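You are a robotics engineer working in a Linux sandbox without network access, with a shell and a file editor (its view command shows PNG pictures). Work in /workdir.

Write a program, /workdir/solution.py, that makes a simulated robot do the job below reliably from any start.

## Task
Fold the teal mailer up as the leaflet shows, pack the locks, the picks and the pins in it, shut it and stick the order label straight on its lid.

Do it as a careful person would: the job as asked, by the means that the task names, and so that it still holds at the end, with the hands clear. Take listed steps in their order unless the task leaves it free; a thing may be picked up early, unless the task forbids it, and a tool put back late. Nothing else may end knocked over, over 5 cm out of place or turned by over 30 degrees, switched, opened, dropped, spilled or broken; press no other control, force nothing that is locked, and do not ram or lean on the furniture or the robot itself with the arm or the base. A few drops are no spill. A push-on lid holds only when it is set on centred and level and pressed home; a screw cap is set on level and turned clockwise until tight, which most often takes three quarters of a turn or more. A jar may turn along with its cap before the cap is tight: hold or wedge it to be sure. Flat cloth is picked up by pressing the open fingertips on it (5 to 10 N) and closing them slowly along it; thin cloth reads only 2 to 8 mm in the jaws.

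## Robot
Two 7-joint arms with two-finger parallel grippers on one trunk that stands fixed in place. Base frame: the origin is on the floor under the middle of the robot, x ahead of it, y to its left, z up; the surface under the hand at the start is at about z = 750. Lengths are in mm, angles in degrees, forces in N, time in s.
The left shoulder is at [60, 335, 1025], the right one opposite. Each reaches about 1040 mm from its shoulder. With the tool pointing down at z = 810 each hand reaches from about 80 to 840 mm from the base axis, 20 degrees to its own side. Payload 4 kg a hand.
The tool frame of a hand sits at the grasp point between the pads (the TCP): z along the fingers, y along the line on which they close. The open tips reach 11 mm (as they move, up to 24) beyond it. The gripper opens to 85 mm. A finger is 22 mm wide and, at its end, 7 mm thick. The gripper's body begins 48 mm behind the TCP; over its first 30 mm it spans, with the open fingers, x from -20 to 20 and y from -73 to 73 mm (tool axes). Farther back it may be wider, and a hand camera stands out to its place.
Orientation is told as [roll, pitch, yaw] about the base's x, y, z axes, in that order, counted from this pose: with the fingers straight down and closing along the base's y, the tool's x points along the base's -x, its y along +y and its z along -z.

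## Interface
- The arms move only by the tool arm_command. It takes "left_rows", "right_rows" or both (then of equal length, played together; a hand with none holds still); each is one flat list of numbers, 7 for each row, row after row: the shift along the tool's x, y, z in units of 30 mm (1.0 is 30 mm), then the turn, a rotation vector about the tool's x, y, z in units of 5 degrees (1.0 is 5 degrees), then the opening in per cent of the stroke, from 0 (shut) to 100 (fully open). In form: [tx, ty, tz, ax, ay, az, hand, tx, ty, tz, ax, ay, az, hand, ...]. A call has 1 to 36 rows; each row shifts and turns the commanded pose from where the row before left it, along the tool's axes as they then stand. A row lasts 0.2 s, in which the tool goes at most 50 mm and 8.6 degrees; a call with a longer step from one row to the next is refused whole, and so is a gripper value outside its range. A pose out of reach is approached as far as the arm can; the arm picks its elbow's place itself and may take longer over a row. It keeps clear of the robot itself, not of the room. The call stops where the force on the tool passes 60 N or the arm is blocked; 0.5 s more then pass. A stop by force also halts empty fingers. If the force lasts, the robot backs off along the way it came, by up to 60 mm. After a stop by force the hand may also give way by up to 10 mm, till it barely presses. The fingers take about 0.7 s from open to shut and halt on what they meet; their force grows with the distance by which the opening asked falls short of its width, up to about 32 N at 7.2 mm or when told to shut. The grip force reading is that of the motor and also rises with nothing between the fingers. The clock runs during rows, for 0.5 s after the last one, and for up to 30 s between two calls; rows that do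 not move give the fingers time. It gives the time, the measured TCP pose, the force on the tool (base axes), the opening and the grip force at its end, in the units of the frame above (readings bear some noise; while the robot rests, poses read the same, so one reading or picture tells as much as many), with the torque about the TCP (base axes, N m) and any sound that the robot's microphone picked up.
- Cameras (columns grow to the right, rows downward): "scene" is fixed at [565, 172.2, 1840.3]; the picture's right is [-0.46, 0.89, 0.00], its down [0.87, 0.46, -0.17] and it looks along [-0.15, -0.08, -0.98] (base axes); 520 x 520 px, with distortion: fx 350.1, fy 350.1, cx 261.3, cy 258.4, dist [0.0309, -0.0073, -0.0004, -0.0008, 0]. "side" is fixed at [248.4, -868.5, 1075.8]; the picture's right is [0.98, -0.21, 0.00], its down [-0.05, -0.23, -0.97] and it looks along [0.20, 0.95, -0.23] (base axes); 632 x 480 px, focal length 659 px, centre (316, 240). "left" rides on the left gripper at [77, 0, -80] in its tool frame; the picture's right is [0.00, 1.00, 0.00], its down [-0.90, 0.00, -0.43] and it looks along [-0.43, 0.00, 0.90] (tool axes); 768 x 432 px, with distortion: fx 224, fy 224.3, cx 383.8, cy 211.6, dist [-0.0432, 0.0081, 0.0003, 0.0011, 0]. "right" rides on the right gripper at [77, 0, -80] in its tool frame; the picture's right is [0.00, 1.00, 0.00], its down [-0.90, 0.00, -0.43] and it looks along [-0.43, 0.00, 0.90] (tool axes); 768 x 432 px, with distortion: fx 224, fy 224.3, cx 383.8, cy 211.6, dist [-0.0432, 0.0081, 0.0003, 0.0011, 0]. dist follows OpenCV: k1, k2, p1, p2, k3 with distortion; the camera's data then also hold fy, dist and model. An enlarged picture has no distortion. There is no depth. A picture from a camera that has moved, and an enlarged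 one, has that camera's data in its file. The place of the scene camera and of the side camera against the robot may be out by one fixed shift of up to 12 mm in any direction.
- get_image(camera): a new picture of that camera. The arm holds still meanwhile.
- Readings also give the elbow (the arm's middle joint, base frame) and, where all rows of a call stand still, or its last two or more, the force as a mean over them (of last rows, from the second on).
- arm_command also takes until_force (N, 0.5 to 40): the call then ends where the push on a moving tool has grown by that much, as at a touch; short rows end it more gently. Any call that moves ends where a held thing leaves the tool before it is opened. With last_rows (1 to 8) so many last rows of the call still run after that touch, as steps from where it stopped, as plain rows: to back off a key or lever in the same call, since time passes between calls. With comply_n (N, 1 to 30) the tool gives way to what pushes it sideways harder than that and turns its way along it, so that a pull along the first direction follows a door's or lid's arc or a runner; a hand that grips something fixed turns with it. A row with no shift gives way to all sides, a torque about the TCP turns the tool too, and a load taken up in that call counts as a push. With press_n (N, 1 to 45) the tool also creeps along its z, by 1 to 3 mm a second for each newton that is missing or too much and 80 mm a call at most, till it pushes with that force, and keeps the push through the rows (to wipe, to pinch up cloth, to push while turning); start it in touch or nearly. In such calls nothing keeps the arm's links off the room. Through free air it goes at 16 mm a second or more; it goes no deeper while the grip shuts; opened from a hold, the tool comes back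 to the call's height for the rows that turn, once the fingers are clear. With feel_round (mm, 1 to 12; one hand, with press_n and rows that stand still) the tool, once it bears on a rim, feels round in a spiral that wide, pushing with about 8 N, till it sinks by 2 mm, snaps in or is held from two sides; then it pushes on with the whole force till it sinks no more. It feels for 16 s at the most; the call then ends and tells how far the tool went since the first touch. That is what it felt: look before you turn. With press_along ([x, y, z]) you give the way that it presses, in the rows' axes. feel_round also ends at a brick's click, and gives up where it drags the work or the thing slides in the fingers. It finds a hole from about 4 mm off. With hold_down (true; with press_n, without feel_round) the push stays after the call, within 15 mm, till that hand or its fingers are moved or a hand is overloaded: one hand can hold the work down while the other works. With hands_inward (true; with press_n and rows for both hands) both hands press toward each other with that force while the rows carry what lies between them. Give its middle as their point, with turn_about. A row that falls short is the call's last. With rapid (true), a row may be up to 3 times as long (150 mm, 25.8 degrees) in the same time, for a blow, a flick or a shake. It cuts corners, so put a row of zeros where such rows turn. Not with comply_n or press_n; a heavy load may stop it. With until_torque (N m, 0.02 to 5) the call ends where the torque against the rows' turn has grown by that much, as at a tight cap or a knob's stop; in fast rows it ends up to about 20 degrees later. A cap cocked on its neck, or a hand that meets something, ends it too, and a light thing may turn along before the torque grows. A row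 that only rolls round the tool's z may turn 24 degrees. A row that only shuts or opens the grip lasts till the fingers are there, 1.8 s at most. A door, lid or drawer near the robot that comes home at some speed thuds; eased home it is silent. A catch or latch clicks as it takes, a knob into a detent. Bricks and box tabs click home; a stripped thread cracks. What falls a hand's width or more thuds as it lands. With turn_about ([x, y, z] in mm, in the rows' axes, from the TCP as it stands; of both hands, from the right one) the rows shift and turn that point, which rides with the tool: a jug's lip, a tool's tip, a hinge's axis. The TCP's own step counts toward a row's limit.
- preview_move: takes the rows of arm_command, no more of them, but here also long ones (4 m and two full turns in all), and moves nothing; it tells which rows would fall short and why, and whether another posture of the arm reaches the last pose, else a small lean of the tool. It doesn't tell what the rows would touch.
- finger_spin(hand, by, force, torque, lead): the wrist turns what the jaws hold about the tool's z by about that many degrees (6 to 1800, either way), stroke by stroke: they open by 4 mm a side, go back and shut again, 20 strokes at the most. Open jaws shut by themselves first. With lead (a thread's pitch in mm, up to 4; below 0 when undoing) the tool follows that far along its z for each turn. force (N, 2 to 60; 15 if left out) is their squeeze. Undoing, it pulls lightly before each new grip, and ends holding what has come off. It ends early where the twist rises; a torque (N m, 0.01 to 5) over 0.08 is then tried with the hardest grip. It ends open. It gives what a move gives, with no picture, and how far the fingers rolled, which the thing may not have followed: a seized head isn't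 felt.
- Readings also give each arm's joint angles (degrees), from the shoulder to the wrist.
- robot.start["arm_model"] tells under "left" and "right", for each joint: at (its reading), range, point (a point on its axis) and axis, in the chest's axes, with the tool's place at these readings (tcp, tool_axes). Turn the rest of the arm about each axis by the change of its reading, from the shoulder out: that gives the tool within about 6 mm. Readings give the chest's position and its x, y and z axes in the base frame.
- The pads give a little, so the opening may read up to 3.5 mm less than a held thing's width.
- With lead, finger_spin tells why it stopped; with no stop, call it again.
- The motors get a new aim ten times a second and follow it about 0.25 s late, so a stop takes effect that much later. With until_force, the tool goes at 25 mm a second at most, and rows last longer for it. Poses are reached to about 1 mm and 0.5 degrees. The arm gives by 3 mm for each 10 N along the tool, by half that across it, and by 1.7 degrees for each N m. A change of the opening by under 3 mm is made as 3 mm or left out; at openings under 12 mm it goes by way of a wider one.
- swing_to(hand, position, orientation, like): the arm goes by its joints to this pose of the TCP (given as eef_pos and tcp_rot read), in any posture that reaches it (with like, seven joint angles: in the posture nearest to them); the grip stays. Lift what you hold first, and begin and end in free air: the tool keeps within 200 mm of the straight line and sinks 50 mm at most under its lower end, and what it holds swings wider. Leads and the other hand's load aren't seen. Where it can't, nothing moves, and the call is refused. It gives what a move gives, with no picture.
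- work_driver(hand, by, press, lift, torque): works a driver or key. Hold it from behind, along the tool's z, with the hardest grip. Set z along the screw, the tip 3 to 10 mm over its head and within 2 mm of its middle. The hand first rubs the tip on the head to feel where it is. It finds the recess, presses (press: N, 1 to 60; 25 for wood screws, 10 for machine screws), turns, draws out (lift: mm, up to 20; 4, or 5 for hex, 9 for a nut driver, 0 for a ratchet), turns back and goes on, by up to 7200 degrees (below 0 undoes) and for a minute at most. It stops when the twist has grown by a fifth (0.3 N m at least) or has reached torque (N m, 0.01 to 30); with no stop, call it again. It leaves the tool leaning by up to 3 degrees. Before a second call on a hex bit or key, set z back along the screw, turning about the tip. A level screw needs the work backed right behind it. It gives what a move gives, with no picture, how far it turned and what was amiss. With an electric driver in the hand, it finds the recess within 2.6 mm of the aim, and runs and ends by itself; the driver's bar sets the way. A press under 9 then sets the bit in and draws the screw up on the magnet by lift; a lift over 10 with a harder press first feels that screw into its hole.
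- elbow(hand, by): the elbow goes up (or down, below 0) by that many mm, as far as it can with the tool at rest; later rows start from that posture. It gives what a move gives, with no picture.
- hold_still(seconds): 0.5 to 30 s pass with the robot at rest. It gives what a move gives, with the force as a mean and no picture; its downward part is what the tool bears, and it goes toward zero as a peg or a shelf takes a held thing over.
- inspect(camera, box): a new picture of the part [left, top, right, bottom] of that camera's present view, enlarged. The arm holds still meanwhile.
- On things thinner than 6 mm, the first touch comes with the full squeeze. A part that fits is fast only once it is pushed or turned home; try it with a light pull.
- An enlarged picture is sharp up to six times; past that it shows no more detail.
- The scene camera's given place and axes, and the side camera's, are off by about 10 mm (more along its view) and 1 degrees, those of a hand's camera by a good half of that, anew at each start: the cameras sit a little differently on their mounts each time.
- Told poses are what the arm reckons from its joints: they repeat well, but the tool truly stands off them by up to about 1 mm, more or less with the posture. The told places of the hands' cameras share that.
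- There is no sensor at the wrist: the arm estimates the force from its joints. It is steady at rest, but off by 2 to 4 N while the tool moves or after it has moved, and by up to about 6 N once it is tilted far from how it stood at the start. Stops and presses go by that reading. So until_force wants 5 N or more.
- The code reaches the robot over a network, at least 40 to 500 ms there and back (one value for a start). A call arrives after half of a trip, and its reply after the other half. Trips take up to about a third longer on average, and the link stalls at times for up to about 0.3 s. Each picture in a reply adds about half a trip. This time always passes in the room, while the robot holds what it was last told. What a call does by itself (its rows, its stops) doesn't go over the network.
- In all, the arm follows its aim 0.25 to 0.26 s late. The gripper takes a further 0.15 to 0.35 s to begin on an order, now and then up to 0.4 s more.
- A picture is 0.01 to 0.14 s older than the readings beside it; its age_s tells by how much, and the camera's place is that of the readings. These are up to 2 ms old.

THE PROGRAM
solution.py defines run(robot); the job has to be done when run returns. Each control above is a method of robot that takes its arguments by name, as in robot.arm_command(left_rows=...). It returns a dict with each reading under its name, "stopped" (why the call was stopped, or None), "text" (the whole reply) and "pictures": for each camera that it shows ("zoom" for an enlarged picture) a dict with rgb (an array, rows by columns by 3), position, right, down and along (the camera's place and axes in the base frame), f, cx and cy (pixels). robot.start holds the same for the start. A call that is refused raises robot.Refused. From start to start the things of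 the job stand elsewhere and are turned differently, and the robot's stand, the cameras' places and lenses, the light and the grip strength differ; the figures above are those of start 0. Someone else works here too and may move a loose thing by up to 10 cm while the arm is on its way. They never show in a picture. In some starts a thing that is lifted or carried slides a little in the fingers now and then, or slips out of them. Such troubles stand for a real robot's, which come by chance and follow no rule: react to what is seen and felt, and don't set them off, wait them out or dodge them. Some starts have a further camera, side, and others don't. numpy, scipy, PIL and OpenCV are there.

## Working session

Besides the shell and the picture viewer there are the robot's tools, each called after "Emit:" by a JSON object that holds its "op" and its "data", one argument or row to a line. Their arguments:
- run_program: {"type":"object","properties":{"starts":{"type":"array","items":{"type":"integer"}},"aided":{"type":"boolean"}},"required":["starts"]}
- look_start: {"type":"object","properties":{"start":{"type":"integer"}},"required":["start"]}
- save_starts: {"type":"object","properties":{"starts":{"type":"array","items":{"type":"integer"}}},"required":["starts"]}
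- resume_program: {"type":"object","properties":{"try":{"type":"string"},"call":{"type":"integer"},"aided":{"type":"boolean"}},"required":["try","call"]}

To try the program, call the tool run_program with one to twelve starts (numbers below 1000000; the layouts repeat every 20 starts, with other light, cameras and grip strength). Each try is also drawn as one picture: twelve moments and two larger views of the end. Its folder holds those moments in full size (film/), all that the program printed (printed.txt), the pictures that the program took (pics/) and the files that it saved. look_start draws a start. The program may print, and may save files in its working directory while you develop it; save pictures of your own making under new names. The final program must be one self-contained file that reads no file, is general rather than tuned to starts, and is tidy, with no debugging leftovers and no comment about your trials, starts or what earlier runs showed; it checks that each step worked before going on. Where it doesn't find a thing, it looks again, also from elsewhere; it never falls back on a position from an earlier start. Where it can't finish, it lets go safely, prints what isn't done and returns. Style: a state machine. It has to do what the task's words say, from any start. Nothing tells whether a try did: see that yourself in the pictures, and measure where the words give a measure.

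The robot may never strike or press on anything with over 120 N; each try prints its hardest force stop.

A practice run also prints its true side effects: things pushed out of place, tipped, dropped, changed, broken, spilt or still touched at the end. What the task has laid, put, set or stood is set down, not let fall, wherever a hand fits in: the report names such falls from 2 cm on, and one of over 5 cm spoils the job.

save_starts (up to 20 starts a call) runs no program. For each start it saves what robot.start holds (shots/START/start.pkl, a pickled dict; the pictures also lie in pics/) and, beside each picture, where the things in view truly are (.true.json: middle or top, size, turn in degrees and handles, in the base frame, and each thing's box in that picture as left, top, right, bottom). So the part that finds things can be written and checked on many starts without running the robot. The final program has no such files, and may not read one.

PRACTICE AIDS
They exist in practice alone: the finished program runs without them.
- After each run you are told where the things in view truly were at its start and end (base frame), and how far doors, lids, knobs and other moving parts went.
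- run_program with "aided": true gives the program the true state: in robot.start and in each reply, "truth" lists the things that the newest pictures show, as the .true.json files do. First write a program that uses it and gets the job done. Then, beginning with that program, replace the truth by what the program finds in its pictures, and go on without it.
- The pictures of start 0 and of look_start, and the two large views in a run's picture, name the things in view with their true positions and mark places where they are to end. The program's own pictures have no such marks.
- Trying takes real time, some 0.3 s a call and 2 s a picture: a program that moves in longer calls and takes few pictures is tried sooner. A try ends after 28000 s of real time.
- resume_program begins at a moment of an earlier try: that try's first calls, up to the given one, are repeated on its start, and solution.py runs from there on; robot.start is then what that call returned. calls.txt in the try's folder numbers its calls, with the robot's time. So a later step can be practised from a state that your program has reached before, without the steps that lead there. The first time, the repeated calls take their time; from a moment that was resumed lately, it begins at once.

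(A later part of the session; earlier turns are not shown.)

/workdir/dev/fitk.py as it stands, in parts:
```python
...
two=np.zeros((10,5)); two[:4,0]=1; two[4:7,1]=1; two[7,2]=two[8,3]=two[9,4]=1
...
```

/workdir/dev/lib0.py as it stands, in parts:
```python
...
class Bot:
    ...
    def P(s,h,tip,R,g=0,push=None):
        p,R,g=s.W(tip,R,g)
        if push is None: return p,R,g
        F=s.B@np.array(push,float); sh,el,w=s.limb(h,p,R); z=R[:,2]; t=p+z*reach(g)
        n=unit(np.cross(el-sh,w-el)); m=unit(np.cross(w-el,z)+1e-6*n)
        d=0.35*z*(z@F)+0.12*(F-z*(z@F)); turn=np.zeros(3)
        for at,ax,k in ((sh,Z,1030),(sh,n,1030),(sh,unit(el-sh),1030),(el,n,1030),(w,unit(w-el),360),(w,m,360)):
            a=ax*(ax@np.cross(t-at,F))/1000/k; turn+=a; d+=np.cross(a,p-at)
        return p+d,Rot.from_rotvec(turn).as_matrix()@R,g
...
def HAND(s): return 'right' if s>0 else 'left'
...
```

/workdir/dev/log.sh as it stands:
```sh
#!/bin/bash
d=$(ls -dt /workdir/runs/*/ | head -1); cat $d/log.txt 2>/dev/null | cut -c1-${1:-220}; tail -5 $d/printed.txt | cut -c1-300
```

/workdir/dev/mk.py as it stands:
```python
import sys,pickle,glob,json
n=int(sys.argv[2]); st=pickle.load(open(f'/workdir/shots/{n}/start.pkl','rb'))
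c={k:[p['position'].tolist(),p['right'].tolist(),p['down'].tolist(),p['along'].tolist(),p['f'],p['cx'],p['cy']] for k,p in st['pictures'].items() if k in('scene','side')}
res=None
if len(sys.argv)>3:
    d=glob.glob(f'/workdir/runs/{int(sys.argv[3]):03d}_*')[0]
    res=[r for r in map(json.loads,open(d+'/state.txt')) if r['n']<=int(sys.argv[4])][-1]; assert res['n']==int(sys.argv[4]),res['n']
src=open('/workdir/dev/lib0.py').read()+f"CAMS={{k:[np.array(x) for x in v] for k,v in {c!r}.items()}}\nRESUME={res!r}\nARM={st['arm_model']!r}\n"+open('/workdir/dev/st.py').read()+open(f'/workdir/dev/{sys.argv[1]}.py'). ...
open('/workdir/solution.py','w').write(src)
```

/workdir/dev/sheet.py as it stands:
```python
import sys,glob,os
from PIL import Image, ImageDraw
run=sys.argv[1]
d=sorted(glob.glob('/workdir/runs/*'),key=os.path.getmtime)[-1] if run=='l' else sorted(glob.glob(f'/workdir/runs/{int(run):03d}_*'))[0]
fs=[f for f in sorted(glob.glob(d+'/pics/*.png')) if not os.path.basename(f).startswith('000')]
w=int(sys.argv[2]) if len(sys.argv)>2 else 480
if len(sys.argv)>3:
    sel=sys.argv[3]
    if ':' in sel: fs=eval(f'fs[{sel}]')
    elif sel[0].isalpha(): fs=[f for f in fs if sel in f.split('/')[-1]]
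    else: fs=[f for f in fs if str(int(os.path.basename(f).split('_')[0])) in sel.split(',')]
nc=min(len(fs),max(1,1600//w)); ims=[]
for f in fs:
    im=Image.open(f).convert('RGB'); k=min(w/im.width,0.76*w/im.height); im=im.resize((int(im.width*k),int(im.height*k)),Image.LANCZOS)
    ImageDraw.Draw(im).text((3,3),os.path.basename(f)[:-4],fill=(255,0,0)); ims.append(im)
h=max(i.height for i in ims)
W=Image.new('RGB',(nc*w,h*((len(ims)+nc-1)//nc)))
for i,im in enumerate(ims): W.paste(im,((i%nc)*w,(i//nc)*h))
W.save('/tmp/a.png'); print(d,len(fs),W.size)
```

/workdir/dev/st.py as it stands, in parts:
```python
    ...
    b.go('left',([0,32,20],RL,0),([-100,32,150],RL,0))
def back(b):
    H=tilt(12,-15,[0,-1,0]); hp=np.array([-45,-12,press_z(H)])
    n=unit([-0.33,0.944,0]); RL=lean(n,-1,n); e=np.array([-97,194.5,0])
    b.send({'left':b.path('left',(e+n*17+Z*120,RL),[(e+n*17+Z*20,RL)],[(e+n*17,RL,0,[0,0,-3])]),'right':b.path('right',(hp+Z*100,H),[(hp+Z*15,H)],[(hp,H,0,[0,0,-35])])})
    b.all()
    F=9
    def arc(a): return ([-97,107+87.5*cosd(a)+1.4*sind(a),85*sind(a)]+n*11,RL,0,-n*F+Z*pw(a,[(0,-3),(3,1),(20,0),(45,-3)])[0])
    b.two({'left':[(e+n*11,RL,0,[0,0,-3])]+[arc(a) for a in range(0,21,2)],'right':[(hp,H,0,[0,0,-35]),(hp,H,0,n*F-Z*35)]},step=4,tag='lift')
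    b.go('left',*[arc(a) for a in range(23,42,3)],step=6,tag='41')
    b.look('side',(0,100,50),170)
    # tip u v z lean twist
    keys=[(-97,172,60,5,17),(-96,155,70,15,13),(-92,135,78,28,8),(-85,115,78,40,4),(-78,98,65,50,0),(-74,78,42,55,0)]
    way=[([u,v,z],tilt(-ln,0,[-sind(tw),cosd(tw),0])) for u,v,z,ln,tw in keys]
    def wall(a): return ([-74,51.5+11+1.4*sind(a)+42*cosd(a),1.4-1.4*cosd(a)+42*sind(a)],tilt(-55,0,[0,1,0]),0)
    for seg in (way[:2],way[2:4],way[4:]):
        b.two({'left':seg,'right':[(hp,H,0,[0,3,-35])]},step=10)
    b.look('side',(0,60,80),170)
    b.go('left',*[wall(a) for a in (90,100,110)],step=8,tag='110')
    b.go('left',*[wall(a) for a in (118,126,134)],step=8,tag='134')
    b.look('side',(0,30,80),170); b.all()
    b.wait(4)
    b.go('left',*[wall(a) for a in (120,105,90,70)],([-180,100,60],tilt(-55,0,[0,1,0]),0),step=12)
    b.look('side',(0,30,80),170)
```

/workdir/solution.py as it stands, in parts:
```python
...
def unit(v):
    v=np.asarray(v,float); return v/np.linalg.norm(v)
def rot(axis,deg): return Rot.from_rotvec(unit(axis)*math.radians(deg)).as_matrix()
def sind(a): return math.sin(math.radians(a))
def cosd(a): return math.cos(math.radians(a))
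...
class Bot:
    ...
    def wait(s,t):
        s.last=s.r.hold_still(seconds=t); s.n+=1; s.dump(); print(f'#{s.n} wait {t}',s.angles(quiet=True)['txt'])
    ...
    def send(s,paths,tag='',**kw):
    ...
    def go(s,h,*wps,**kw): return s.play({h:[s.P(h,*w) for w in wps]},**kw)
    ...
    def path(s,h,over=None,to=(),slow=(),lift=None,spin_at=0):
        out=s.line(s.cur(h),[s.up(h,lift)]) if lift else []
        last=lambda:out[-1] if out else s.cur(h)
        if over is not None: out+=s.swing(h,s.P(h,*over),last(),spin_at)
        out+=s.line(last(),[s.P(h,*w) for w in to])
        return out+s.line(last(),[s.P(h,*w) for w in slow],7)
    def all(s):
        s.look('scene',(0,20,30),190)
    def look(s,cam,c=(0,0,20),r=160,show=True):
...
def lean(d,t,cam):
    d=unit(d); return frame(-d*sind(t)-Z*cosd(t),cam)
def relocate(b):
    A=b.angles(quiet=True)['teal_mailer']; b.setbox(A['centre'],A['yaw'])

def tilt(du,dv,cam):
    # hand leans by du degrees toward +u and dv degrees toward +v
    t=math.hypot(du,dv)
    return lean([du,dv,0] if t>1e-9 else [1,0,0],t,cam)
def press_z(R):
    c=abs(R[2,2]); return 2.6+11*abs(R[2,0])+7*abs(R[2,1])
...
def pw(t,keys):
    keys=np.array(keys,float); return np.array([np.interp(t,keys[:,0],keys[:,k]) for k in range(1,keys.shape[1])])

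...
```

View /tmp/a.png

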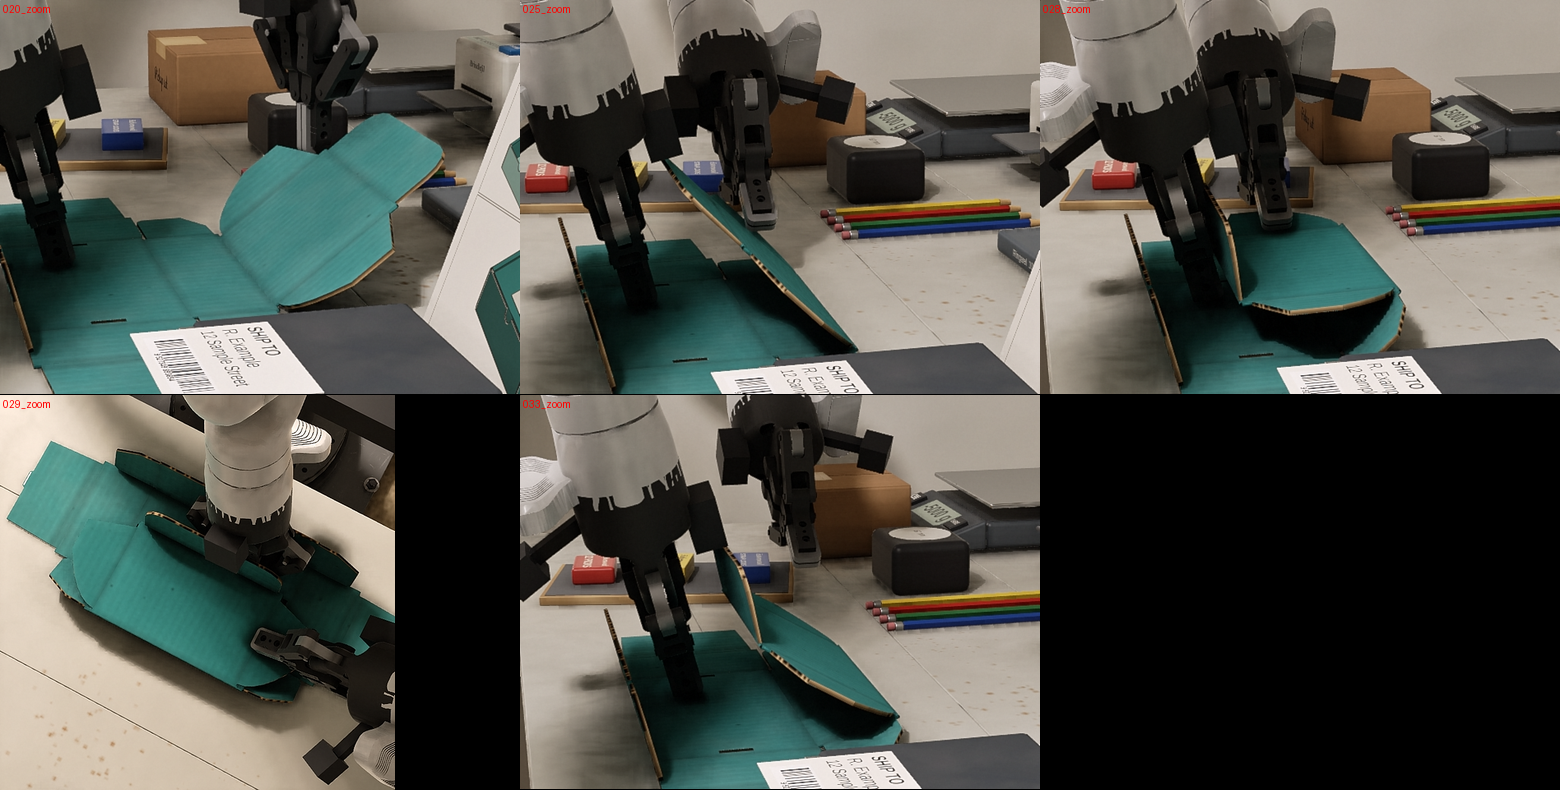

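```bash
cd /workdir; python3 dev/fitk.py 17 18 | head -2; python3 - <<'E'
s=open('dev/st.py').read()
s=s[:s.index('def back(b)')]+'''def back(b):
    H=tilt(20,-15,[0,-1,0]); hp=np.array([-15,-12,press_z(H)])
    n=unit([-0.33,0.944,0]); RL=lean(n,-1,np.cross(Z,n)); e=np.array([-97,194.5,0])
    b.send({'left':b.path('left',(e+n*14+Z*120,RL),[(e+n*14+Z*20,RL)],[(e+n*14,RL,0,[0,0,-3])]),'right':b.path('right',(hp+Z*100,H),[(hp+Z*15,H)],[(hp,H,0,[0,0,-30])])})
    F=9
    def arc(a): return ([-97,107+87.5*cosd(a)+1.4*sind(a),85*sind(a)]+n*7,RL,0,-n*F+Z*pw(a,[(0,-3),(3,1),(20,0),(45,-3)])[0])
    b.two({'left':[(e+n*7,RL,0,[0,0,-3])]+[arc(a) for a in range(0,21,2)],'right':[(hp,H,0,[0,0,-30]),(hp,H,0,n*F-Z*30)]},step=4,tag='lift')
    b.go('left',*[arc(a) for a in range(23,42,3)],step=6,tag='41')
    R2=tilt(0,0,[-1,0,0])
    b.two({'left':[([-98,v,z],R2) for v,z in ((170,58),(158,62),(144,65),(130,67),(115,67),(100,66),(88,62))],'right':[(hp,H,0,[0,3,-30])]},step=10)
    b.look('side',(0,100,50),170)
    G=tilt(-25,0,[-1,0,0])
    b.go('left',([-98,120,68],R2),([-98,150,75],R2),([-110,170,110],R2),([-100,135,120],G,100),([-100,135,120],G,100),([-84,135,70],G,100),step=25)
    b.look('side',(0,100,80),170)
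    b.go('left',([-72,120,60],G,70),([-72,110,59],G,30),([-72,107,59],G,0),([-72,107,59],G,0),([-72,107,59],G,0),step=25,tag='grip')
    b.look('side',(0,100,80),170)
    def held(t1):
        back=pw(t1,[(0,0),(60,0),(130,15)])[0]; Q=rot([1,0,0],-back)
        p=np.array([0,51.5+55.5*cosd(t1),1.35+55.5*sind(t1)])+Q@[-72,0,58]
        f=pw(t1,[(0,0,1),(45,0,3),(90,-3.5,0),(110,-3,-4),(130,-1,-8)])
        return (p,Q@G,0,[0,*f])
    for seg in (range(10,61,10),range(70,101,10),range(110,131,5)):
        b.go('left',*[held(t) for t in seg],step=10,tag=f't1={seg[-1]}')
    b.look('side',(0,30,80),170); b.all()
    b.wait(4)
    b.go('left',*[held(t)[:3] for t in (120,110,100,90)],step=12)
    p,R,_,_=held(80)
    b.go('left',(p,R,30),(p+[0,10,0],R,80),(p+[0,15,0],R,100),(p+[0,15,0]-R[:,2]*110,R,100),step=30)
    b.go('right',(hp+Z*20,H),(hp+[60,-20,120],H))
    b.look('side',(0,30,80),170)
'''
open('dev/st.py','w').write(s)
E
cat > dev/e5.py <<'E'
def run(robot):
    b=Bot(robot); b.all(); relocate(b); back(b)
E
python3 dev/mk.py e5 0 18 8; python3 -m py_compile solution.py
```

```text
free [1717.0, 904.0, 882.0, 1298.0, 395.0, 733.0, 100000.0] [0.29, 0.12, 0.45] rms [0.9 0.6 0.8 0.4 0.7 0.3]
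two [1038.0, 1038.0, 1038.0, 1038.0, 847.0, 847.0, 847.0] [0.31, 0.16, 0.43] rms [0.9 0.8 0.9 0.5 0.6 0.3]
```

Emit:
{"op": "resume_program", "data": {
  "try": "018_start0",
  "call": 8,
  "aided": true
}}

```text
start 0: the program ran to its end; ended at 71 s after 20 calls; force stops 0; side effects: none; picture: runs/019_start0/film.png
truly, at the start (base frame, mm): teal mailer middle [387.0, 94.0, 751.0], turned -90.0 degrees; locks middle [470.0, 456.0, 767.0], turned -99.0 degrees; teal mailer inside top [391.0, 94.0, 753.0], turned -90.0 degrees; picks middle [333.0, 484.0, 767.0], turned -97.0 degrees; pins middle [401.0, 470.0, 767.0], turned -106.0 degrees; order label middle [396.0, -253.0, 825.0], turned -89.0 degrees; goods board middle [401.0, 470.0, 754.0], turned -102.0 degrees; teal mailer right outer wall middle [387.0, -22.0, 751.0], turned to -0.0 degrees (shut 90.0, open 0.0); parcel middle [592.0, 620.0, 785.0], turned -90.0 degrees; teal mailer right front ear middle [310.0, -13.0, 751.0], turned to -0.0 degrees (shut 90.0, open 0.0); teal mailer right wall top middle [387.0, -53.0, 751.0], turned to -0.0 degrees (shut 90.0, open 0.0); teal mailer front wall middle [308.0, 94.0, 751.0], turned to 0.0 degrees (shut 90.0, open 0.0); teal mailer right back ear middle [465.0, -13.0, 751.0], turned to 0.0 degrees (shut 90.0, open 0.0); teal mailer back wall middle [466.0, 94.0, 751.0], turned to -0.0 degrees (shut 90.0, open 0.0); teal mailer right inner wall middle [387.0, -83.0, 751.0], turned to -0.0 degrees (shut 90.0, open 0.0); label cassette middle [620.0, 420.0, 774.0], turned -90.0 degrees
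truly, at the end (base frame, mm): teal mailer middle [387.0, 94.0, 751.0], turned -90.0 degrees; locks middle [470.0, 456.0, 767.0], turned -99.0 degrees; teal mailer inside top [391.0, 94.0, 753.0], turned -90.0 degrees; picks middle [333.0, 484.0, 767.0], turned -97.0 degrees; pins middle [401.0, 470.0, 767.0], turned -106.0 degrees; order label middle [396.0, -253.0, 825.0], turned -89.0 degrees; teal mailer left lid wing middle [471.0, 191.0, 852.0], turned to -0.0 degrees (shut 90.0, open 0.0); teal mailer tuck flap middle [490.0, 94.0, 922.0], turned to -0.0 degrees (shut 90.0, open 0.0); teal mailer front wall middle [328.0, 94.0, 778.0], turned to 75.9 degrees (shut 90.0, open 0.0); teal mailer right front ear middle [328.0, -13.0, 777.0], turned to 0.0 degrees (shut 90.0, open 0.0); teal mailer right lid wing middle [470.0, -3.0, 852.0], turned to 0.0 degrees (shut 90.0, open 0.0); teal mailer lid middle [471.0, 94.0, 851.0], turned to 4.5 degrees (shut 90.0, open 0.0); teal mailer right outer wall middle [386.0, -22.0, 752.0], turned to 0.5 degrees (shut 90.0, open 0.0); teal mailer back wall middle [448.0, 94.0, 777.0], turned to 69.8 degrees (shut 90.0, open 0.0); teal mailer right back ear middle [447.0, -13.0, 776.0], turned to 0.3 degrees (shut 90.0, open 0.0); teal mailer right wall top middle [386.0, -53.0, 752.0], turned to -0.0 degrees (shut 90.0, open 0.0)
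truly, parts that move: teal mailer right outer wall turns from 90 (shut) to 0 (open) degrees: -0 at the start, -0 to 0.5 on the way, 0.5 at the end; teal mailer right front ear turns from 90 (shut) to 0 (open) degrees: -0 at the start, -0 to -0 on the way, 0 at the end; teal mailer right wall top turns from 90 (shut) to 0 (open) degrees: -0 at the start, -0 to -0 on the way, -0 at the end; teal mailer front wall turns from 90 (shut) to 0 (open) degrees: 0 at the start, 0 to 131.8 on the way, 75.9 at the end; teal mailer right back ear turns from 90 (shut) to 0 (open) degrees: 0 at the start, 0 to 0.3 on the way, 0.3 at the end; teal mailer back wall turns from 90 (shut) to 0 (open) degrees: -0 at the start, -0.1 to 125.3 on the way, 69.8 at the end; teal mailer right inner wall turns from 90 (shut) to 0 (open) degrees: -0 at the start, -0 to -0 on the way, -0 at the end; teal mailer left inner wall turns from 90 (shut) to 0 (open) degrees: -0 at the start, -0 to -0 on the way, -0 at the end
```

```bash
cd /workdir; dev/log.sh; python3 dev/sheet.py l 520 1:
```

```text
#9    box(-1,-1,2) -0deg front=76
#10  l[-102 208 -0] F(2 -1 5) r[-13 -14 5] d18 F(6 -4 30) | box(0,0,1) -0deg
#11 lift l[-98 194 29] d5 F(-2 6 1) r[-13 -13 5] d16 F(7 -13 29) | Llid_wing=5 back=7 lid=7
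#12 41 l[-98 182 57] d10 F(0 10 5) | Llid_wing=10 back=9 lid=22
#13  l[-98 88 79] d17 F(-5 -10 37) r[-13 -13 5] d17 F(5 -7 28) | Lback_ear=1 Llid_wing=12 back=0 box(0,0,2) -0deg lid=107
#15  l[-84 135 70] | Llid_wing=0 box(0,0,1) -0deg lid=52
#17 grip l[-72 107 59] F(1 -0 4) op3.2 | back=2 lid=88
#19 t1=60 l[-72 80 109] F(0 4 -5) op3.2 | back=56 box(0,0,4) -0deg tilt 2 lid=32
#20 t1=100 l[-72 52 114] d4 F(1 6 -4) op3.2 | back=96 box(0,0,2) -0deg tilt 1 lid=-14
#21 t1=130 l[-72 34 101] d7 F(0 3 6) op3.2 | back=125 box(0,0,1) -0deg lid=-48
#23    lid=-49
#24 wait 4 
#25  l[-72 58 114] F(-0 -1 -7) op3.2 | back=89 box(0,0,3) -0deg tilt 1 lid=-6
#26  l[-119 88 215] | back=70 box(0,1,1) -0deg lid=4
#27  r[45 -32 129] | box(1,1,1) -0deg
/workdir/runs/019_start0 6 (1560, 790)
```

View /tmp/a.png

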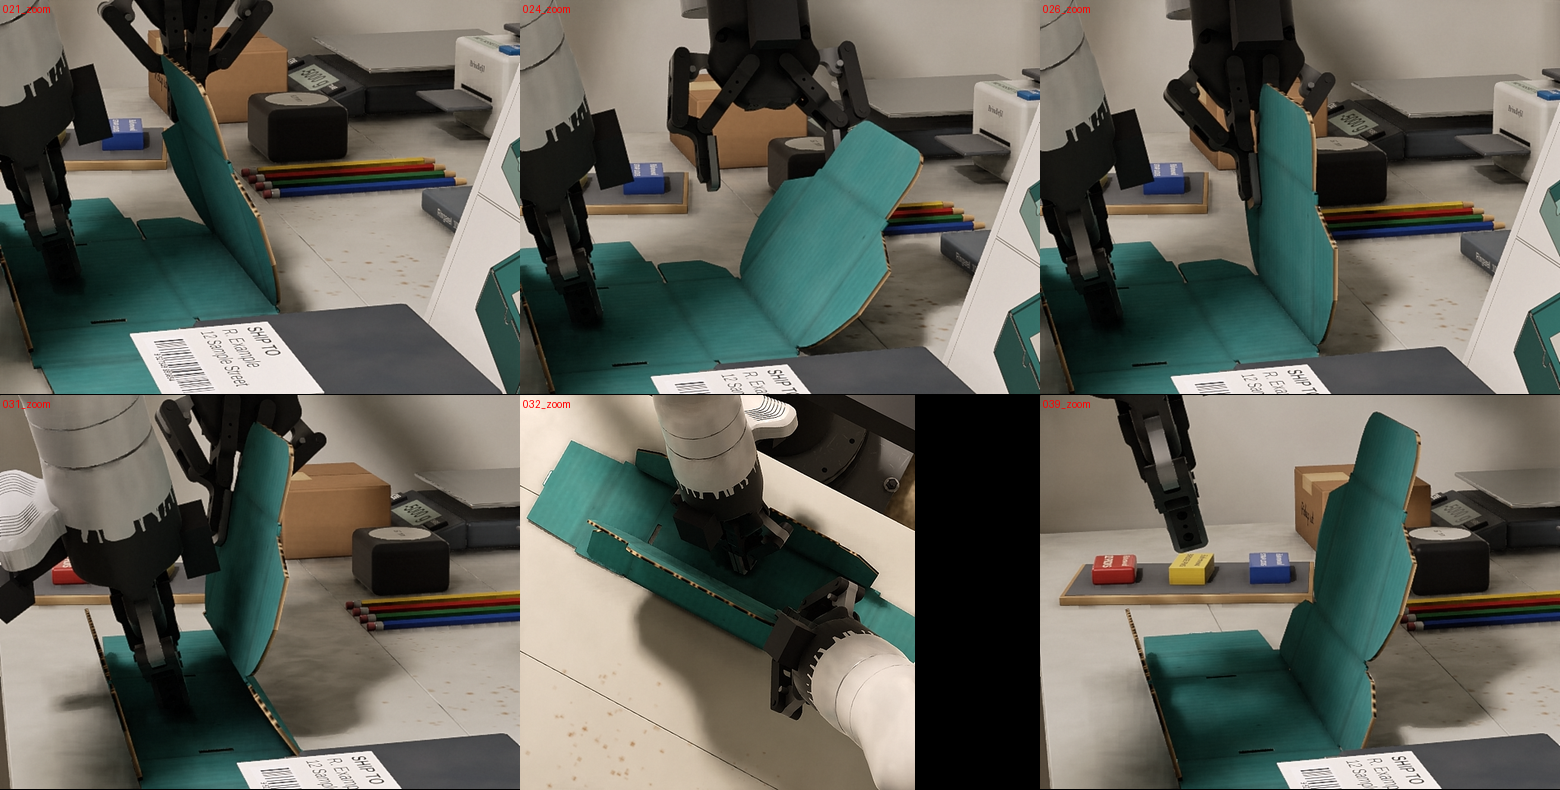

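```bash
cd /workdir; python3 - <<'E'
s=open('dev/lib0.py').read()
s=s.replace("d=0.35*z*(z@F)+0.12*(F-z*(z@F))","d=0.3*z*(z@F)+0.15*(F-z*(z@F))").replace(",360),(w,m,360))",",700),(w,m,700))")
open('dev/lib0.py','w').write(s)
s=open('dev/st.py').read()
s=s[:s.index('def back(b)')]+'''def back(b):
    H=tilt(20,-12,[1,0,0]); hp=np.array([-15,-4,press_z(H)])
    n=unit([-0.33,0.944,0]); RL=lean(n,-1,n); e=np.array([-97,194.5,0])
    b.send({'left':b.path('left',(e+n*18+Z*120,RL),[(e+n*18+Z*20,RL)],[(e+n*18,RL,0,[0,0,-3])]),'right':b.path('right',(hp+Z*100,H),[(hp+Z*15,H)],[(hp,H,0,[0,0,-30])])})
    F=9
    def arc(a): return ([-97,107+87.5*cosd(a)+1.4*sind(a),85*sind(a)]+n*11,RL,0,-n*F+Z*pw(a,[(0,-3),(3,1),(20,0),(45,-3)])[0])
    b.two({'left':[(e+n*11,RL,0,[0,0,-3])]+[arc(a) for a in (*range(0,21,2),*range(23,42,3))],'right':[(hp,H,0,[0,0,-30]),(hp,H,0,n*F-Z*30)]},step=5,tag='lift')
    b.two({'left':[([-100,v,z],tilt(-ln,0,n)) for v,z,ln in ((174,59,3),(162,64,7),(148,68,12),(133,70,16),(118,70,20))],'right':[(hp,H,0,[0,3,-30])]},step=10)
    G=tilt(-25,0,[-1,0,0])
    b.go('left',([-104,150,72],tilt(-20,0,n)),([-110,180,90],tilt(-20,0,n)),([-115,180,130],tilt(-20,0,n)),step=25)
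    b.send({'left':b.path('left',([-105,140,120],G,100),[([-105,140,120],G,100),([-84,140,62],G,100)])})
    b.look('side',(0,100,80),170)
    b.go('left',([-72,122,59],G,70),([-72,110,59],G,30),([-72,107,59],G,0),([-72,107,59],G,0),([-72,107,59],G,0),step=25,tag='grip')
    def held(t1):
        back=pw(t1,[(0,0),(60,0),(135,28)])[0]; Q=rot([1,0,0],-back)
        p=np.array([0,51.5+55.5*cosd(t1),1.35+55.5*sind(t1)])+Q@[-72,0,58]
        f=pw(t1,[(0,0,1),(45,-2,1),(90,-4,-2),(110,-3,-5),(135,-1,-8)])
        return (p,Q@G,0,[0,*f])
    b.go('left',*[held(t) for t in (*range(10,111,10),117,123,129,135)],step=10,tag='over')
    b.look('side',(0,30,80),170); b.all()
    b.wait(3)
    p,R,_,_=held(135); p=np.array([0,51.5+55.5*cosd(85),55])+rot([1,0,0],-28)@[-72,0,58]
    b.go('left',(p,R,0),(p,R,30),(p+[0,5,0],R,80),(p+[0,10,0],R,100),(p+[0,10,0]-R[:,2]*110,R,100),step=25)
    b.go('right',(hp+Z*20,H),(hp+[30,-10,120],H))
    b.all()
def hold(b,s,lean_=12):
    h=HAND(s); R=tilt(lean_*s,0,[s,0,0])
    b.send({h:b.path(h,([55*s,-58,110],R,45),[([35*s,-58,20],R,45)],[([35*s,-53,20],R,25),([35*s,-51.5,20],R,0),([35*s,-51.5,20],R,0),([35*s,-51.5,20],R,0),([35*s,-51.5,20],R,0,[0,0,-4])],lift=110)},tag='hold')
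def release(b,s):
    h=HAND(s); R=b.B.T@b.R[h]
    b.go(h,([35*s,-51.5,20],R,0),([35*s,-53,20],R,30),([35*s,-57,20],R,45),([35*s,-57,20],R,45),([55*s,-57,110],R,45),tag='release')
def ear(b,s,f,wall,top):
    # f=-1 front, +1 back
    h=HAND(s); R=tilt(40*s,0,[-s,0,0])
    up=np.array([0,f*cosd(wall),sind(wall)]); nn=np.array([0,-f*sind(wall),cosd(wall)]); o=np.array([s,0,0.])
    base=np.array([85*s,51.5*f,1.35])+up*18
    def at(a):
        out=o*sind(a)-nn*cosd(a); rho=1.35+11*abs(out@R[:,0])+7*abs(out@R[:,1])
        return (base+32*(o*cosd(a)+nn*sind(a))+out*rho,R)
    p=at(0)[0]+[4*s,f*16,0]
    b.send({h:b.path(h,(p+[75*s,0,90],R),[(p,R)],lift=110)})
    b.go(h,*[at(a) for a in np.linspace(0,top,14)],step=12,tag='ear')
    b.wait(3)
    b.go(h,*[at(a) for a in np.linspace(top,75,5)[1:]],(at(75)[0]+[25*s,0,30],R),step=20)
def side(b,s):
    h=HAND(s); o=HAND(-s); RL=tilt(-s,0,[-s,0,0]); V=-25; F=6
    hp=([-35*s,-51.5,20],tilt(-12*s,0,[-s,0,0]),0)
    b.send({h:b.path(h,([222*s,V,110],RL),[([222*s,V,20],RL)],[([222*s,V,0],RL,0,[0,0,-3])],lift=110)})
    def arc(a): return ([s*(147+57.5*cosd(a)+1.4*sind(a)+11),V,55*sind(a)],RL,0,[-s*F,0,pw(a,[(0,-3),(3,1),(20,0),(45,-2)])[0]])
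    b.two({h:[([215.5*s,V,0],RL,0,[0,0,-3])]+[arc(a) for a in range(0,22,3)],o:[(*hp,[0,0,-5]),(*hp,[s*F,0,-8])]},step=4,tag='lift')
    b.go(h,*[arc(a) for a in range(24,43,3)],step=5)
    b.two({h:[([u*s,V,z],RL) for u,z in ((190,38),(178,39),(166,39),(154,39))],o:[(*hp,[0,0,-5])]},step=10)
    b.look('side',(s*120,0,40),120)
    G=tilt(0,0,[0,1,0]); V=-12
    b.send({h:b.path(h,None,[([205*s,-25,42],RL),([205*s,-25,80],RL)])})
    b.send({h:b.path(h,([175*s,V,80],G,75),[([175*s,V,80],G,75),([175*s,V,26],G,75)],[([160*s,V,26],G,45),([149*s,V,26],G,15),([148*s,V,26],G,0),([148*s,V,26],G,0),([148*s,V,26],G,0)])},tag='grip')
    b.look('side',(s*120,0,40),120)
    def held(t): return ([s*(88+55.4*cosd(t)+pw(t,[(0,4.6),(90,0)])[0]),V,1.35+55.4*sind(t)+pw(t,[(0,24.6),(90,26)])[0]],G)
    b.go(h,*[held(t) for t in range(10,91,10)],step=10,tag='outer')
    b.look('side',(s*100,0,60),120)
    b.wait(3)
    b.go(h,(held(70)[0],G,0),(held(60)[0],G,50),(held(55)[0],G,70),([125*s,V,115],G,70),step=25)
    b.all()
    def jaw(lean_,op,u,z):
        R=tilt(s*lean_,0,[0,1,0]); across=np.array([-s*cosd(lean_),0,sind(lean_)])
        return (np.array([s*u,V,z])+across*op/2,R,op/0.85)
    b.go(h,jaw(0,60,200,115),jaw(40,60,195,70),jaw(40,60,185,42))
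    for seg in ([(40,60,140,42),(40,60,115,42)],[(40,60,91,42)],[(30,52,91,42),(18,45,90.5,40)],[(8,40,90,34),(0,35,90,26)],[(0,25,90,20),(0,15,90,18)],[(0,9,89.4,18),(0,9,89.4,18)],[(0,3,86.2,18),(0,3,86.2,18)]):
        b.go(h,*[jaw(*k) for k in seg],step=9,tag=str(seg[-1]))
        b.look('side',(s*80,0,50),100,show=False)
    b.go(h,jaw(0,25,97,18),jaw(0,25,97,18),jaw(0,25,97,110))
    b.all()
'''
open('dev/st.py','w').write(s)
E
cat > dev/e5.py <<'E'
def run(robot):
    b=Bot(robot); b.all(); relocate(b); back(b)
    relocate(b); hold(b,1); relocate(b); ear(b,-1,-1,90,155); ear(b,-1,1,74,160); b.all()
    b.go('left',([-170,0,150],b.B.T@b.R['left']))
    release(b,1); b.go('right',([170,-50,150],b.B.T@b.R['right'])); b.all(); relocate(b)
    hold(b,-1); relocate(b); ear(b,1,-1,90,155); ear(b,1,1,74,160); b.all(); b.look('side',(0,30,50),170)
E
python3 dev/mk.py e5 0 18 8; python3 -m py_compile solution.py
```

```text
(no output)
```

Emit:
{"op": "resume_program", "data": {
  "try": "018_start0",
  "call": 8,
  "aided": true
}}

```text
start 0: the program ran to its end; ended at 141 s after 40 calls; force stops 0; side effects: order box front is still touched; picture: runs/020_start0/film.png
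truly, at the start (base frame, mm): teal mailer middle [387.0, 94.0, 751.0], turned -90.0 degrees; locks middle [470.0, 456.0, 767.0], turned -99.0 degrees; teal mailer inside top [391.0, 94.0, 753.0], turned -90.0 degrees; picks middle [333.0, 484.0, 767.0], turned -97.0 degrees; pins middle [401.0, 470.0, 767.0], turned -106.0 degrees; order label middle [396.0, -253.0, 825.0], turned -89.0 degrees; goods board middle [401.0, 470.0, 754.0], turned -102.0 degrees; teal mailer right outer wall middle [387.0, -22.0, 751.0], turned to -0.0 degrees (shut 90.0, open 0.0); parcel middle [592.0, 620.0, 785.0], turned -90.0 degrees; teal mailer right front ear middle [310.0, -13.0, 751.0], turned to -0.0 degrees (shut 90.0, open 0.0); teal mailer right wall top middle [387.0, -53.0, 751.0], turned to -0.0 degrees (shut 90.0, open 0.0); teal mailer front wall middle [308.0, 94.0, 751.0], turned to 0.0 degrees (shut 90.0, open 0.0); teal mailer right back ear middle [465.0, -13.0, 751.0], turned to 0.0 degrees (shut 90.0, open 0.0); teal mailer back wall middle [466.0, 94.0, 751.0], turned to -0.0 degrees (shut 90.0, open 0.0); teal mailer right inner wall middle [387.0, -83.0, 751.0], turned to -0.0 degrees (shut 90.0, open 0.0); label cassette middle [620.0, 420.0, 774.0], turned -90.0 degrees
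truly, at the end (base frame, mm): teal mailer middle [387.0, 92.0, 752.0], turned -90.0 degrees; locks middle [470.0, 456.0, 767.0], turned -99.0 degrees; teal mailer inside top [391.0, 92.0, 753.0], turned -90.0 degrees; picks middle [333.0, 484.0, 767.0], turned -97.0 degrees; pins middle [401.0, 470.0, 767.0], turned -106.0 degrees; order label middle [396.0, -253.0, 825.0], turned -89.0 degrees; teal mailer front wall middle [335.0, 92.0, 779.0], turned to 89.9 degrees (shut 90.0, open 0.0); teal mailer left front ear middle [358.0, 177.0, 778.0], turned to 89.0 degrees (shut 90.0, open 0.0); teal mailer right wall top middle [387.0, -55.0, 752.0], turned to 0.0 degrees (shut 90.0, open 0.0); teal mailer right outer wall middle [387.0, -24.0, 752.0], turned to 0.0 degrees (shut 90.0, open 0.0); teal mailer right inner wall middle [387.0, -85.0, 752.0], turned to 0.0 degrees (shut 90.0, open 0.0); teal mailer right back ear middle [465.0, -15.0, 752.0], turned to 0.1 degrees (shut 90.0, open 0.0); teal mailer right front ear middle [358.0, 6.0, 778.0], turned to 86.9 degrees (shut 90.0, open 0.0); teal mailer left outer wall middle [387.0, 208.0, 752.0], turned to 0.2 degrees (shut 90.0, open 0.0); teal mailer left wall top middle [387.0, 239.0, 752.0], turned to 0.0 degrees (shut 90.0, open 0.0); teal mailer right lid wing middle [536.0, -5.0, 779.0], turned to 0.0 degrees (shut 90.0, open 0.0)
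truly, parts that move: teal mailer right outer wall turns from 90 (shut) to 0 (open) degrees: -0 at the start, -0 to -0 on the way, 0 at the end; teal mailer right front ear turns from 90 (shut) to 0 (open) degrees: -0 at the start, -0 to 151.7 on the way, 86.9 at the end; teal mailer right wall top turns from 90 (shut) to 0 (open) degrees: -0 at the start, -0 to -0 on the way, 0 at the end; teal mailer front wall turns from 90 (shut) to 0 (open) degrees: 0 at the start, 0 to 90.1 on the way, 89.9 at the end; teal mailer right back ear turns from 90 (shut) to 0 (open) degrees: 0 at the start, 0 to 0.1 on the way, 0.1 at the end; teal mailer back wall turns from 90 (shut) to 0 (open) degrees: -0 at the start, -0 to 9 on the way, -0 at the end; teal mailer right inner wall turns from 90 (shut) to 0 (open) degrees: -0 at the start, -0 to -0 on the way, 0 at the end; teal mailer left front ear turns from 90 (shut) to 0 (open) degrees: 0 at the start, 0 to 154.1 on the way, 89 at the end
```

```bash
cd /workdir; dev/log.sh; python3 dev/sheet.py l 400 1:
```

```text
#9    box(-1,-1,2) -0deg front=76
#10  l[-103 211 0] F(-0 1 3) r[-12 -7 6] d18 F(1 -4 31) | box(0,0,1) -0deg front=74
#11 lift l[-100 184 56] d7 F(-3 10 4) r[-12 -6 6] d16 F(4 -13 29) | Llid_wing=12 lid=37
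#12  l[-100 119 71] F(2 4 2) r[-12 -6 6] d17 F(1 -6 28) | Llid_wing=10 back=9 lid=77
#13  l[-115 180 131] | Llid_wing=1 back=0
#14  l[-84 140 63] | lid=36
#16 grip l[-72 107 60] | 
#17 over l[-73 38 89] | 
#20 wait 3 
#21  l[-119 140 194] | box(0,1,1) -0deg
#22  r[15 -13 129] F(-2 -3 0) | box(2,1,1) -0deg
#24 hold r[35 -50 21] d4 F(-1 -1 5) op2.9 | box(1,1,2) -0deg front=90
#25  l[-121 -77 20] F(2 -0 3) | box(-0,-1,2) -0deg
#26 ear l[-61 -28 19] F(-0 3 2) | Lfront_ear=154 box(1,-1,2) -0deg
#27 wait 3 box(-0,-1,2) -0deg
#28  l[-129 -24 50] | Lfront_ear=89
#29  l[-121 82 16] F(2 1 3) | box(0,0,2) -0deg
#30 ear l[-57 38 24] F(2 1 3) | 
#31 wait 3 
#32  l[-129 30 57] | 
#34  l[-169 -1 150] | box(1,-1,2) -0deg
#35 release r[56 -57 111] | box(1,-0,2) -0deg front=76
#36  r[171 -50 151] | 
#38 hold l[-34 -51 20] F(3 1 4) op2.9 | box(-1,0,2) -0deg front=90
#39  r[121 -76 20] | box(-0,-1,2) -0deg
#40 ear r[61 -27 20] | Rfront_ear=151 box(-0,-2,2) -0deg
#41 wait 3 Rfront_ear=152 box(-0,-1,2) -0deg
#42  r[129 -24 51] | Rfront_ear=87
#43  r[121 83 17] | 
#44 ear r[58 38 25] | 
#45 wait 3 
#46  r[130 30 57] | 
/workdir/runs/020_start0 8 (1600, 608)
```

View /tmp/a.png

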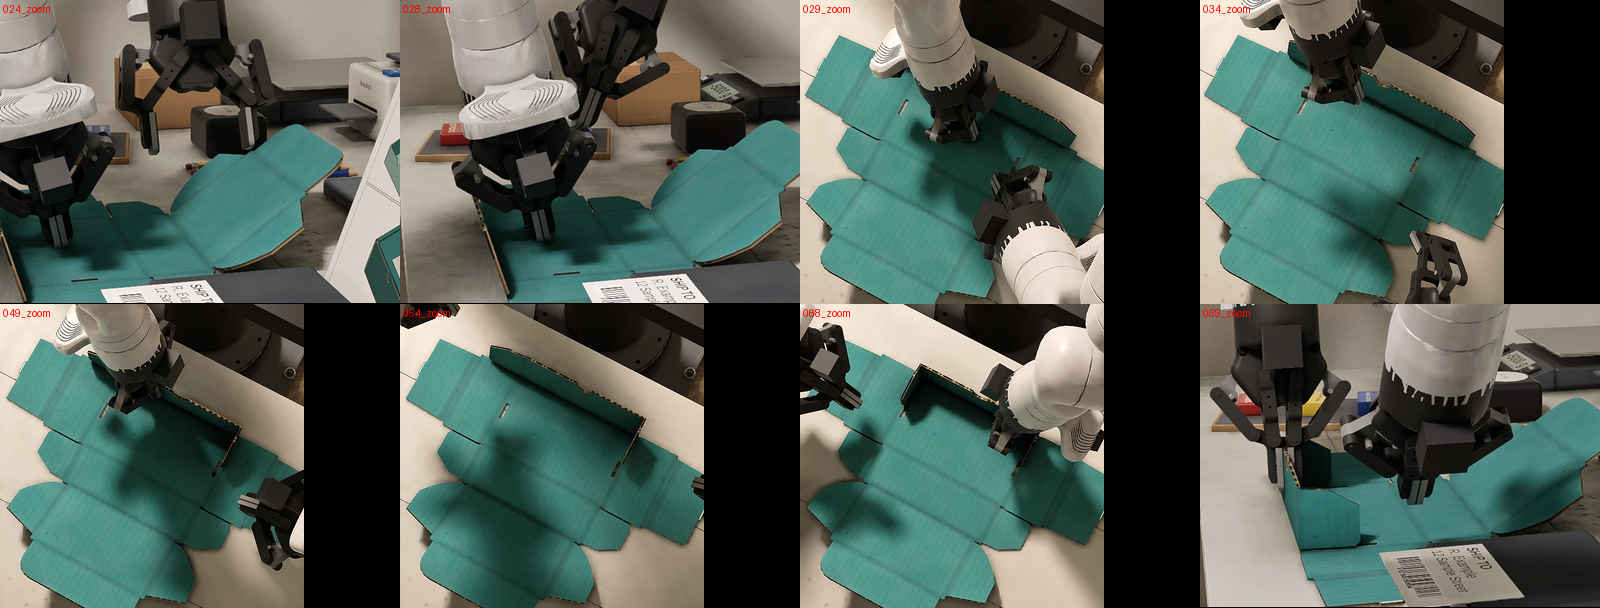

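```bash
cd /workdir; python3 - <<'E'
s=open('dev/st.py').read()
s=s.replace("((174,59,3),(162,64,7),(148,68,12),(133,70,16),(118,70,20))","((174,59,3),(162,64,7),(148,68,12),(133,70,16),(118,70,20),(98,68,20))")
s=s.replace("([-84,140,62],G,100)])})","([-100,140,75],G,100),([-84,140,42],G,100)])})")
s=s.replace("([-72,122,59],G,70)","([-76,122,50],G,70)")
open('dev/st.py','w').write(s)
E
cat > dev/e5.py <<'E'
def run(robot):
    b=Bot(robot); b.all(); relocate(b); back(b)
    relocate(b); hold(b,1); relocate(b); ear(b,-1,-1,90,158); ear(b,-1,1,74,160)
    b.go('left',([-170,0,150],b.B.T@b.R['left']))
    release(b,1); b.go('right',([170,-50,150],b.B.T@b.R['right'])); b.all(); relocate(b)
    hold(b,-1); relocate(b); ear(b,1,-1,90,158); ear(b,1,1,74,160); b.all(); relocate(b)
    side(b,1)
E
python3 dev/mk.py e5 0 18 8; python3 -m py_compile solution.py
```

```text
(no output)
```

Emit:
{"op": "resume_program", "data": {
  "try": "018_start0",
  "call": 8,
  "aided": true
}}

```text
start 0: the program ran to its end; ended at 191 s after 68 calls; force stops 0; side effects: order box front is still touched; order box right inner is still touched; picture: runs/021_start0/film.png
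truly, at the start (base frame, mm): teal mailer middle [387.0, 94.0, 751.0], turned -90.0 degrees; locks middle [470.0, 456.0, 767.0], turned -99.0 degrees; teal mailer inside top [391.0, 94.0, 753.0], turned -90.0 degrees; picks middle [333.0, 484.0, 767.0], turned -97.0 degrees; pins middle [401.0, 470.0, 767.0], turned -106.0 degrees; order label middle [396.0, -253.0, 825.0], turned -89.0 degrees; goods board middle [401.0, 470.0, 754.0], turned -102.0 degrees; teal mailer right outer wall middle [387.0, -22.0, 751.0], turned to -0.0 degrees (shut 90.0, open 0.0); parcel middle [592.0, 620.0, 785.0], turned -90.0 degrees; teal mailer right front ear middle [310.0, -13.0, 751.0], turned to -0.0 degrees (shut 90.0, open 0.0); teal mailer right wall top middle [387.0, -53.0, 751.0], turned to -0.0 degrees (shut 90.0, open 0.0); teal mailer front wall middle [308.0, 94.0, 751.0], turned to 0.0 degrees (shut 90.0, open 0.0); teal mailer right back ear middle [465.0, -13.0, 751.0], turned to 0.0 degrees (shut 90.0, open 0.0); teal mailer back wall middle [466.0, 94.0, 751.0], turned to -0.0 degrees (shut 90.0, open 0.0); teal mailer right inner wall middle [387.0, -83.0, 751.0], turned to -0.0 degrees (shut 90.0, open 0.0); label cassette middle [620.0, 420.0, 774.0], turned -90.0 degrees
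truly, at the end (base frame, mm): teal mailer middle [385.0, 95.0, 753.0], turned -90.0 degrees; locks middle [470.0, 456.0, 767.0], turned -99.0 degrees; teal mailer inside top [389.0, 95.0, 755.0], turned -90.0 degrees; picks middle [333.0, 484.0, 767.0], turned -97.0 degrees; pins middle [401.0, 470.0, 767.0], turned -106.0 degrees; order label middle [396.0, -253.0, 825.0], turned -89.0 degrees; teal mailer front wall middle [333.0, 95.0, 780.0], turned to 89.8 degrees (shut 90.0, open 0.0); teal mailer right inner wall middle [385.0, -7.0, 835.0], turned to 7.4 degrees (shut 90.0, open 0.0); teal mailer left front ear middle [356.0, 181.0, 778.0], turned to 88.7 degrees (shut 90.0, open 0.0); teal mailer right wall top middle [385.0, -18.0, 807.0], turned to 41.2 degrees (shut 90.0, open 0.0); teal mailer right front ear middle [355.0, 10.0, 781.0], turned to 89.6 degrees (shut 90.0, open 0.0); teal mailer right outer wall middle [385.0, -6.0, 779.0], turned to 61.9 degrees (shut 90.0, open 0.0); teal mailer right back ear middle [429.0, 9.0, 788.0], turned to 85.6 degrees (shut 90.0, open 0.0); teal mailer left outer wall middle [385.0, 211.0, 752.0], turned to 1.0 degrees (shut 90.0, open 0.0); teal mailer left back ear middle [429.0, 182.0, 785.0], turned to 85.0 degrees (shut 90.0, open 0.0); teal mailer back wall middle [449.0, 95.0, 777.0], turned to 61.8 degrees (shut 90.0, open 0.0)
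truly, parts that move: teal mailer right outer wall turns from 90 (shut) to 0 (open) degrees: -0 at the start, -0 to 87.2 on the way, 61.9 at the end; teal mailer right front ear turns from 90 (shut) to 0 (open) degrees: -0 at the start, -0 to 156.3 on the way, 89.6 at the end; teal mailer right wall top turns from 90 (shut) to 0 (open) degrees: -0 at the start, -0 to 67.6 on the way, 41.2 at the end; teal mailer front wall turns from 90 (shut) to 0 (open) degrees: 0 at the start, 0 to 90.1 on the way, 89.8 at the end; teal mailer right back ear turns from 90 (shut) to 0 (open) degrees: 0 at the start, 0 to 149.4 on the way, 85.6 at the end; teal mailer back wall turns from 90 (shut) to 0 (open) degrees: -0 at the start, -0 to 129.7 on the way, 61.8 at the end; teal mailer right inner wall turns from 90 (shut) to 0 (open) degrees: -0 at the start, -7.6 to 30 on the way, 7.4 at the end; teal mailer left front ear turns from 90 (shut) to 0 (open) degrees: 0 at the start, 0 to 155.2 on the way, 88.7 at the end
```

```bash
cd /workdir; dev/log.sh; python3 dev/sheet.py l 400 2:
```

```text
#9    box(-1,-1,2) -0deg front=76
#10  l[-103 212 0] F(-1 0 4) r[-12 -6 6] d18 F(1 -3 30) | box(0,0,1) -0deg front=74
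#11 lift l[-100 185 57] d8 F(-4 10 4) r[-12 -6 6] d16 F(4 -12 31) | Llid_wing=12 back=2 lid=34
#12  l[-100 99 68] F(1 5 2) r[-12 -6 6] d17 F(1 -6 30) | back=10 lid=95
#13  l[-115 180 131] | Llid_wing=1 back=0
#14  l[-84 140 42] | lid=44
#16 grip l[-72 107 60] op2.9 | Llid_wing=0 back=3 box(1,1,1) -0deg lid=87
#17 over l[-73 41 93] d6 F(-1 3 8) op3.2 | back=130 box(0,0,1) -0deg lid=-66
#20 wait 3 lid=-67
#21  l[-118 140 195] | back=70 lid=-22
#22  r[16 -13 129] | box(1,-0,1) -0deg
#24 hold r[35 -51 21] d4 F(-1 -0 6) op2.9 | back=68 box(0,1,2) -0deg front=90
   TEXT ['the left upper arm leant on something, up to 6 N']
#25  l[-120 -76 20] | back=66 box(1,-0,2) -0deg
#26 ear l[-60 -28 20] F(-0 2 3) | Lfront_ear=155 box(1,-1,2) -0deg
#27 wait 3 Lfront_ear=154 back=65
#28  l[-130 -24 50] | Lfront_ear=89 box(-0,-1,2) -0deg
#29  l[-121 82 16] | box(1,-1,2) -0deg
#30 ear l[-58 39 24] | Lback_ear=151 back=62
#31 wait 3 Lback_ear=149 back=60 box(1,-0,2) -0deg
#32  l[-129 29 57] | Lback_ear=85 box(1,-1,2) -0deg
#33  l[-169 -1 151] | 
#34 release r[56 -57 111] | box(0,0,1) -0deg front=76
#35  r[171 -50 151] | 
#37 hold l[-35 -52 19] op2.9 | box(-1,-1,2) -0deg front=90
#38  r[122 -76 20] | back=61 box(0,0,2) -0deg
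#39 ear r[60 -29 20] | Rfront_ear=155 box(-0,-1,2) -0deg
#40 wait 3 Rfront_ear=156
#41  r[130 -24 50] | Rfront_ear=90 box(1,-0,2) -0deg
#42  r[122 83 17] | Rback_ear=2 box(0,0,2) -0deg
#43 ear r[58 38 25] | Rback_ear=149 back=63
#44 wait 3 back=61
#45  r[130 30 58] | Rback_ear=86
#47  r[222 -25 -0] | 
#48 lift r[211 -24 21] d3 F(4 -0 0) l[-34 -53 19] F(-1 2 6) op2.9 | Rinner=5 Router=6 Rwall_top=6 box(-1,-1,2) -0deg
#49  r[202 -24 38] d4 F(5 0 2) | Rinner=15 Router=3 Rwall_top=20 box(-1,-2,2) -0deg
#50  r[155 -24 40] F(3 -1 1) l[-36 -53 18] F(1 0 5) op2.9 | Rinner=26 Router=7 Rwall_top=59 box(-2,-2,2) -0deg
#51    Rinner=25 Rwall_top=60 box(-2,-2,1) -0deg
#52  r[206 -24 81] | Rinner=11 Router=1 Rwall_top=28 back=62 box(-1,-2,2) -0deg
#53 grip r[147 -11 27] F(-3 -1 1) op2.9 | Rinner=30 Router=2 Rwall_top=57 box(-0,-1,2) -0deg
#55 outer r[89 -11 83] F(2 -0 -3) op2.9 | Louter=1 Rback_ear=88 Rinner=-7 Router=87 Rwall_top=10 box(-1,-1,3) -0deg tilt 1
#57 wait 3 Rinner=-8
#58  r[126 -11 116] | Rback_ear=86 Rinner=1 Router=47 Rwall_top=24 box(-1,-1,2) -0deg
#60  r[163 -11 63] F(1 -0 3) | Rinner=16 Router=20 Rwall_top=56 box(-1,-2,2) -0deg
#61 (40, 60, 115, 42) r[92 -12 62] | Rinner=1 Router=58 Rwall_top=34 box(-1,-1,2) -0deg
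#63 (40, 60, 91, 42) r[69 -11 63] F(2 -2 4) | Router=82 Rwall_top=28 box(-2,-1,2) -0deg
#65 (18, 45, 90.5, 40) r[70 -11 53] d6 F(5 -2 11) op52.0 | Rback_ear=87 Rinner=6 Router=85 Rwall_top=33
#67 (0, 35, 90, 26) r[71 -10 39] d13 F(3 -4 25) op53.6 | Rback_ear=86 Rinner=16 Router=84 Rwall_top=49
#69 (0, 15, 90, 18) r[85 -10 29] d11 F(10 -4 25) op55.3 | Rinner=20 Router=67 Rwall_top=66
#71 (0, 9, 89.4, 18) r[88 -10 27] d10 F(9 -3 21) op55.3 | Rinner=22 Router=64 Rwall_top=68
#73 (0, 3, 86.2, 18) r[88 -10 27] d10 F(9 -2 21) op55.3 | 
#75  r[85 -11 99] d11 STOP stopped in row 5 (right hand): the held thing left the tool; the commanded pose is now the measured  | Rinner=7 Router=62 Rwall_top=41 box(-0,-1,3) -0deg tilt 1
/workdir/runs/021_start0 17 (1600, 1520)
```

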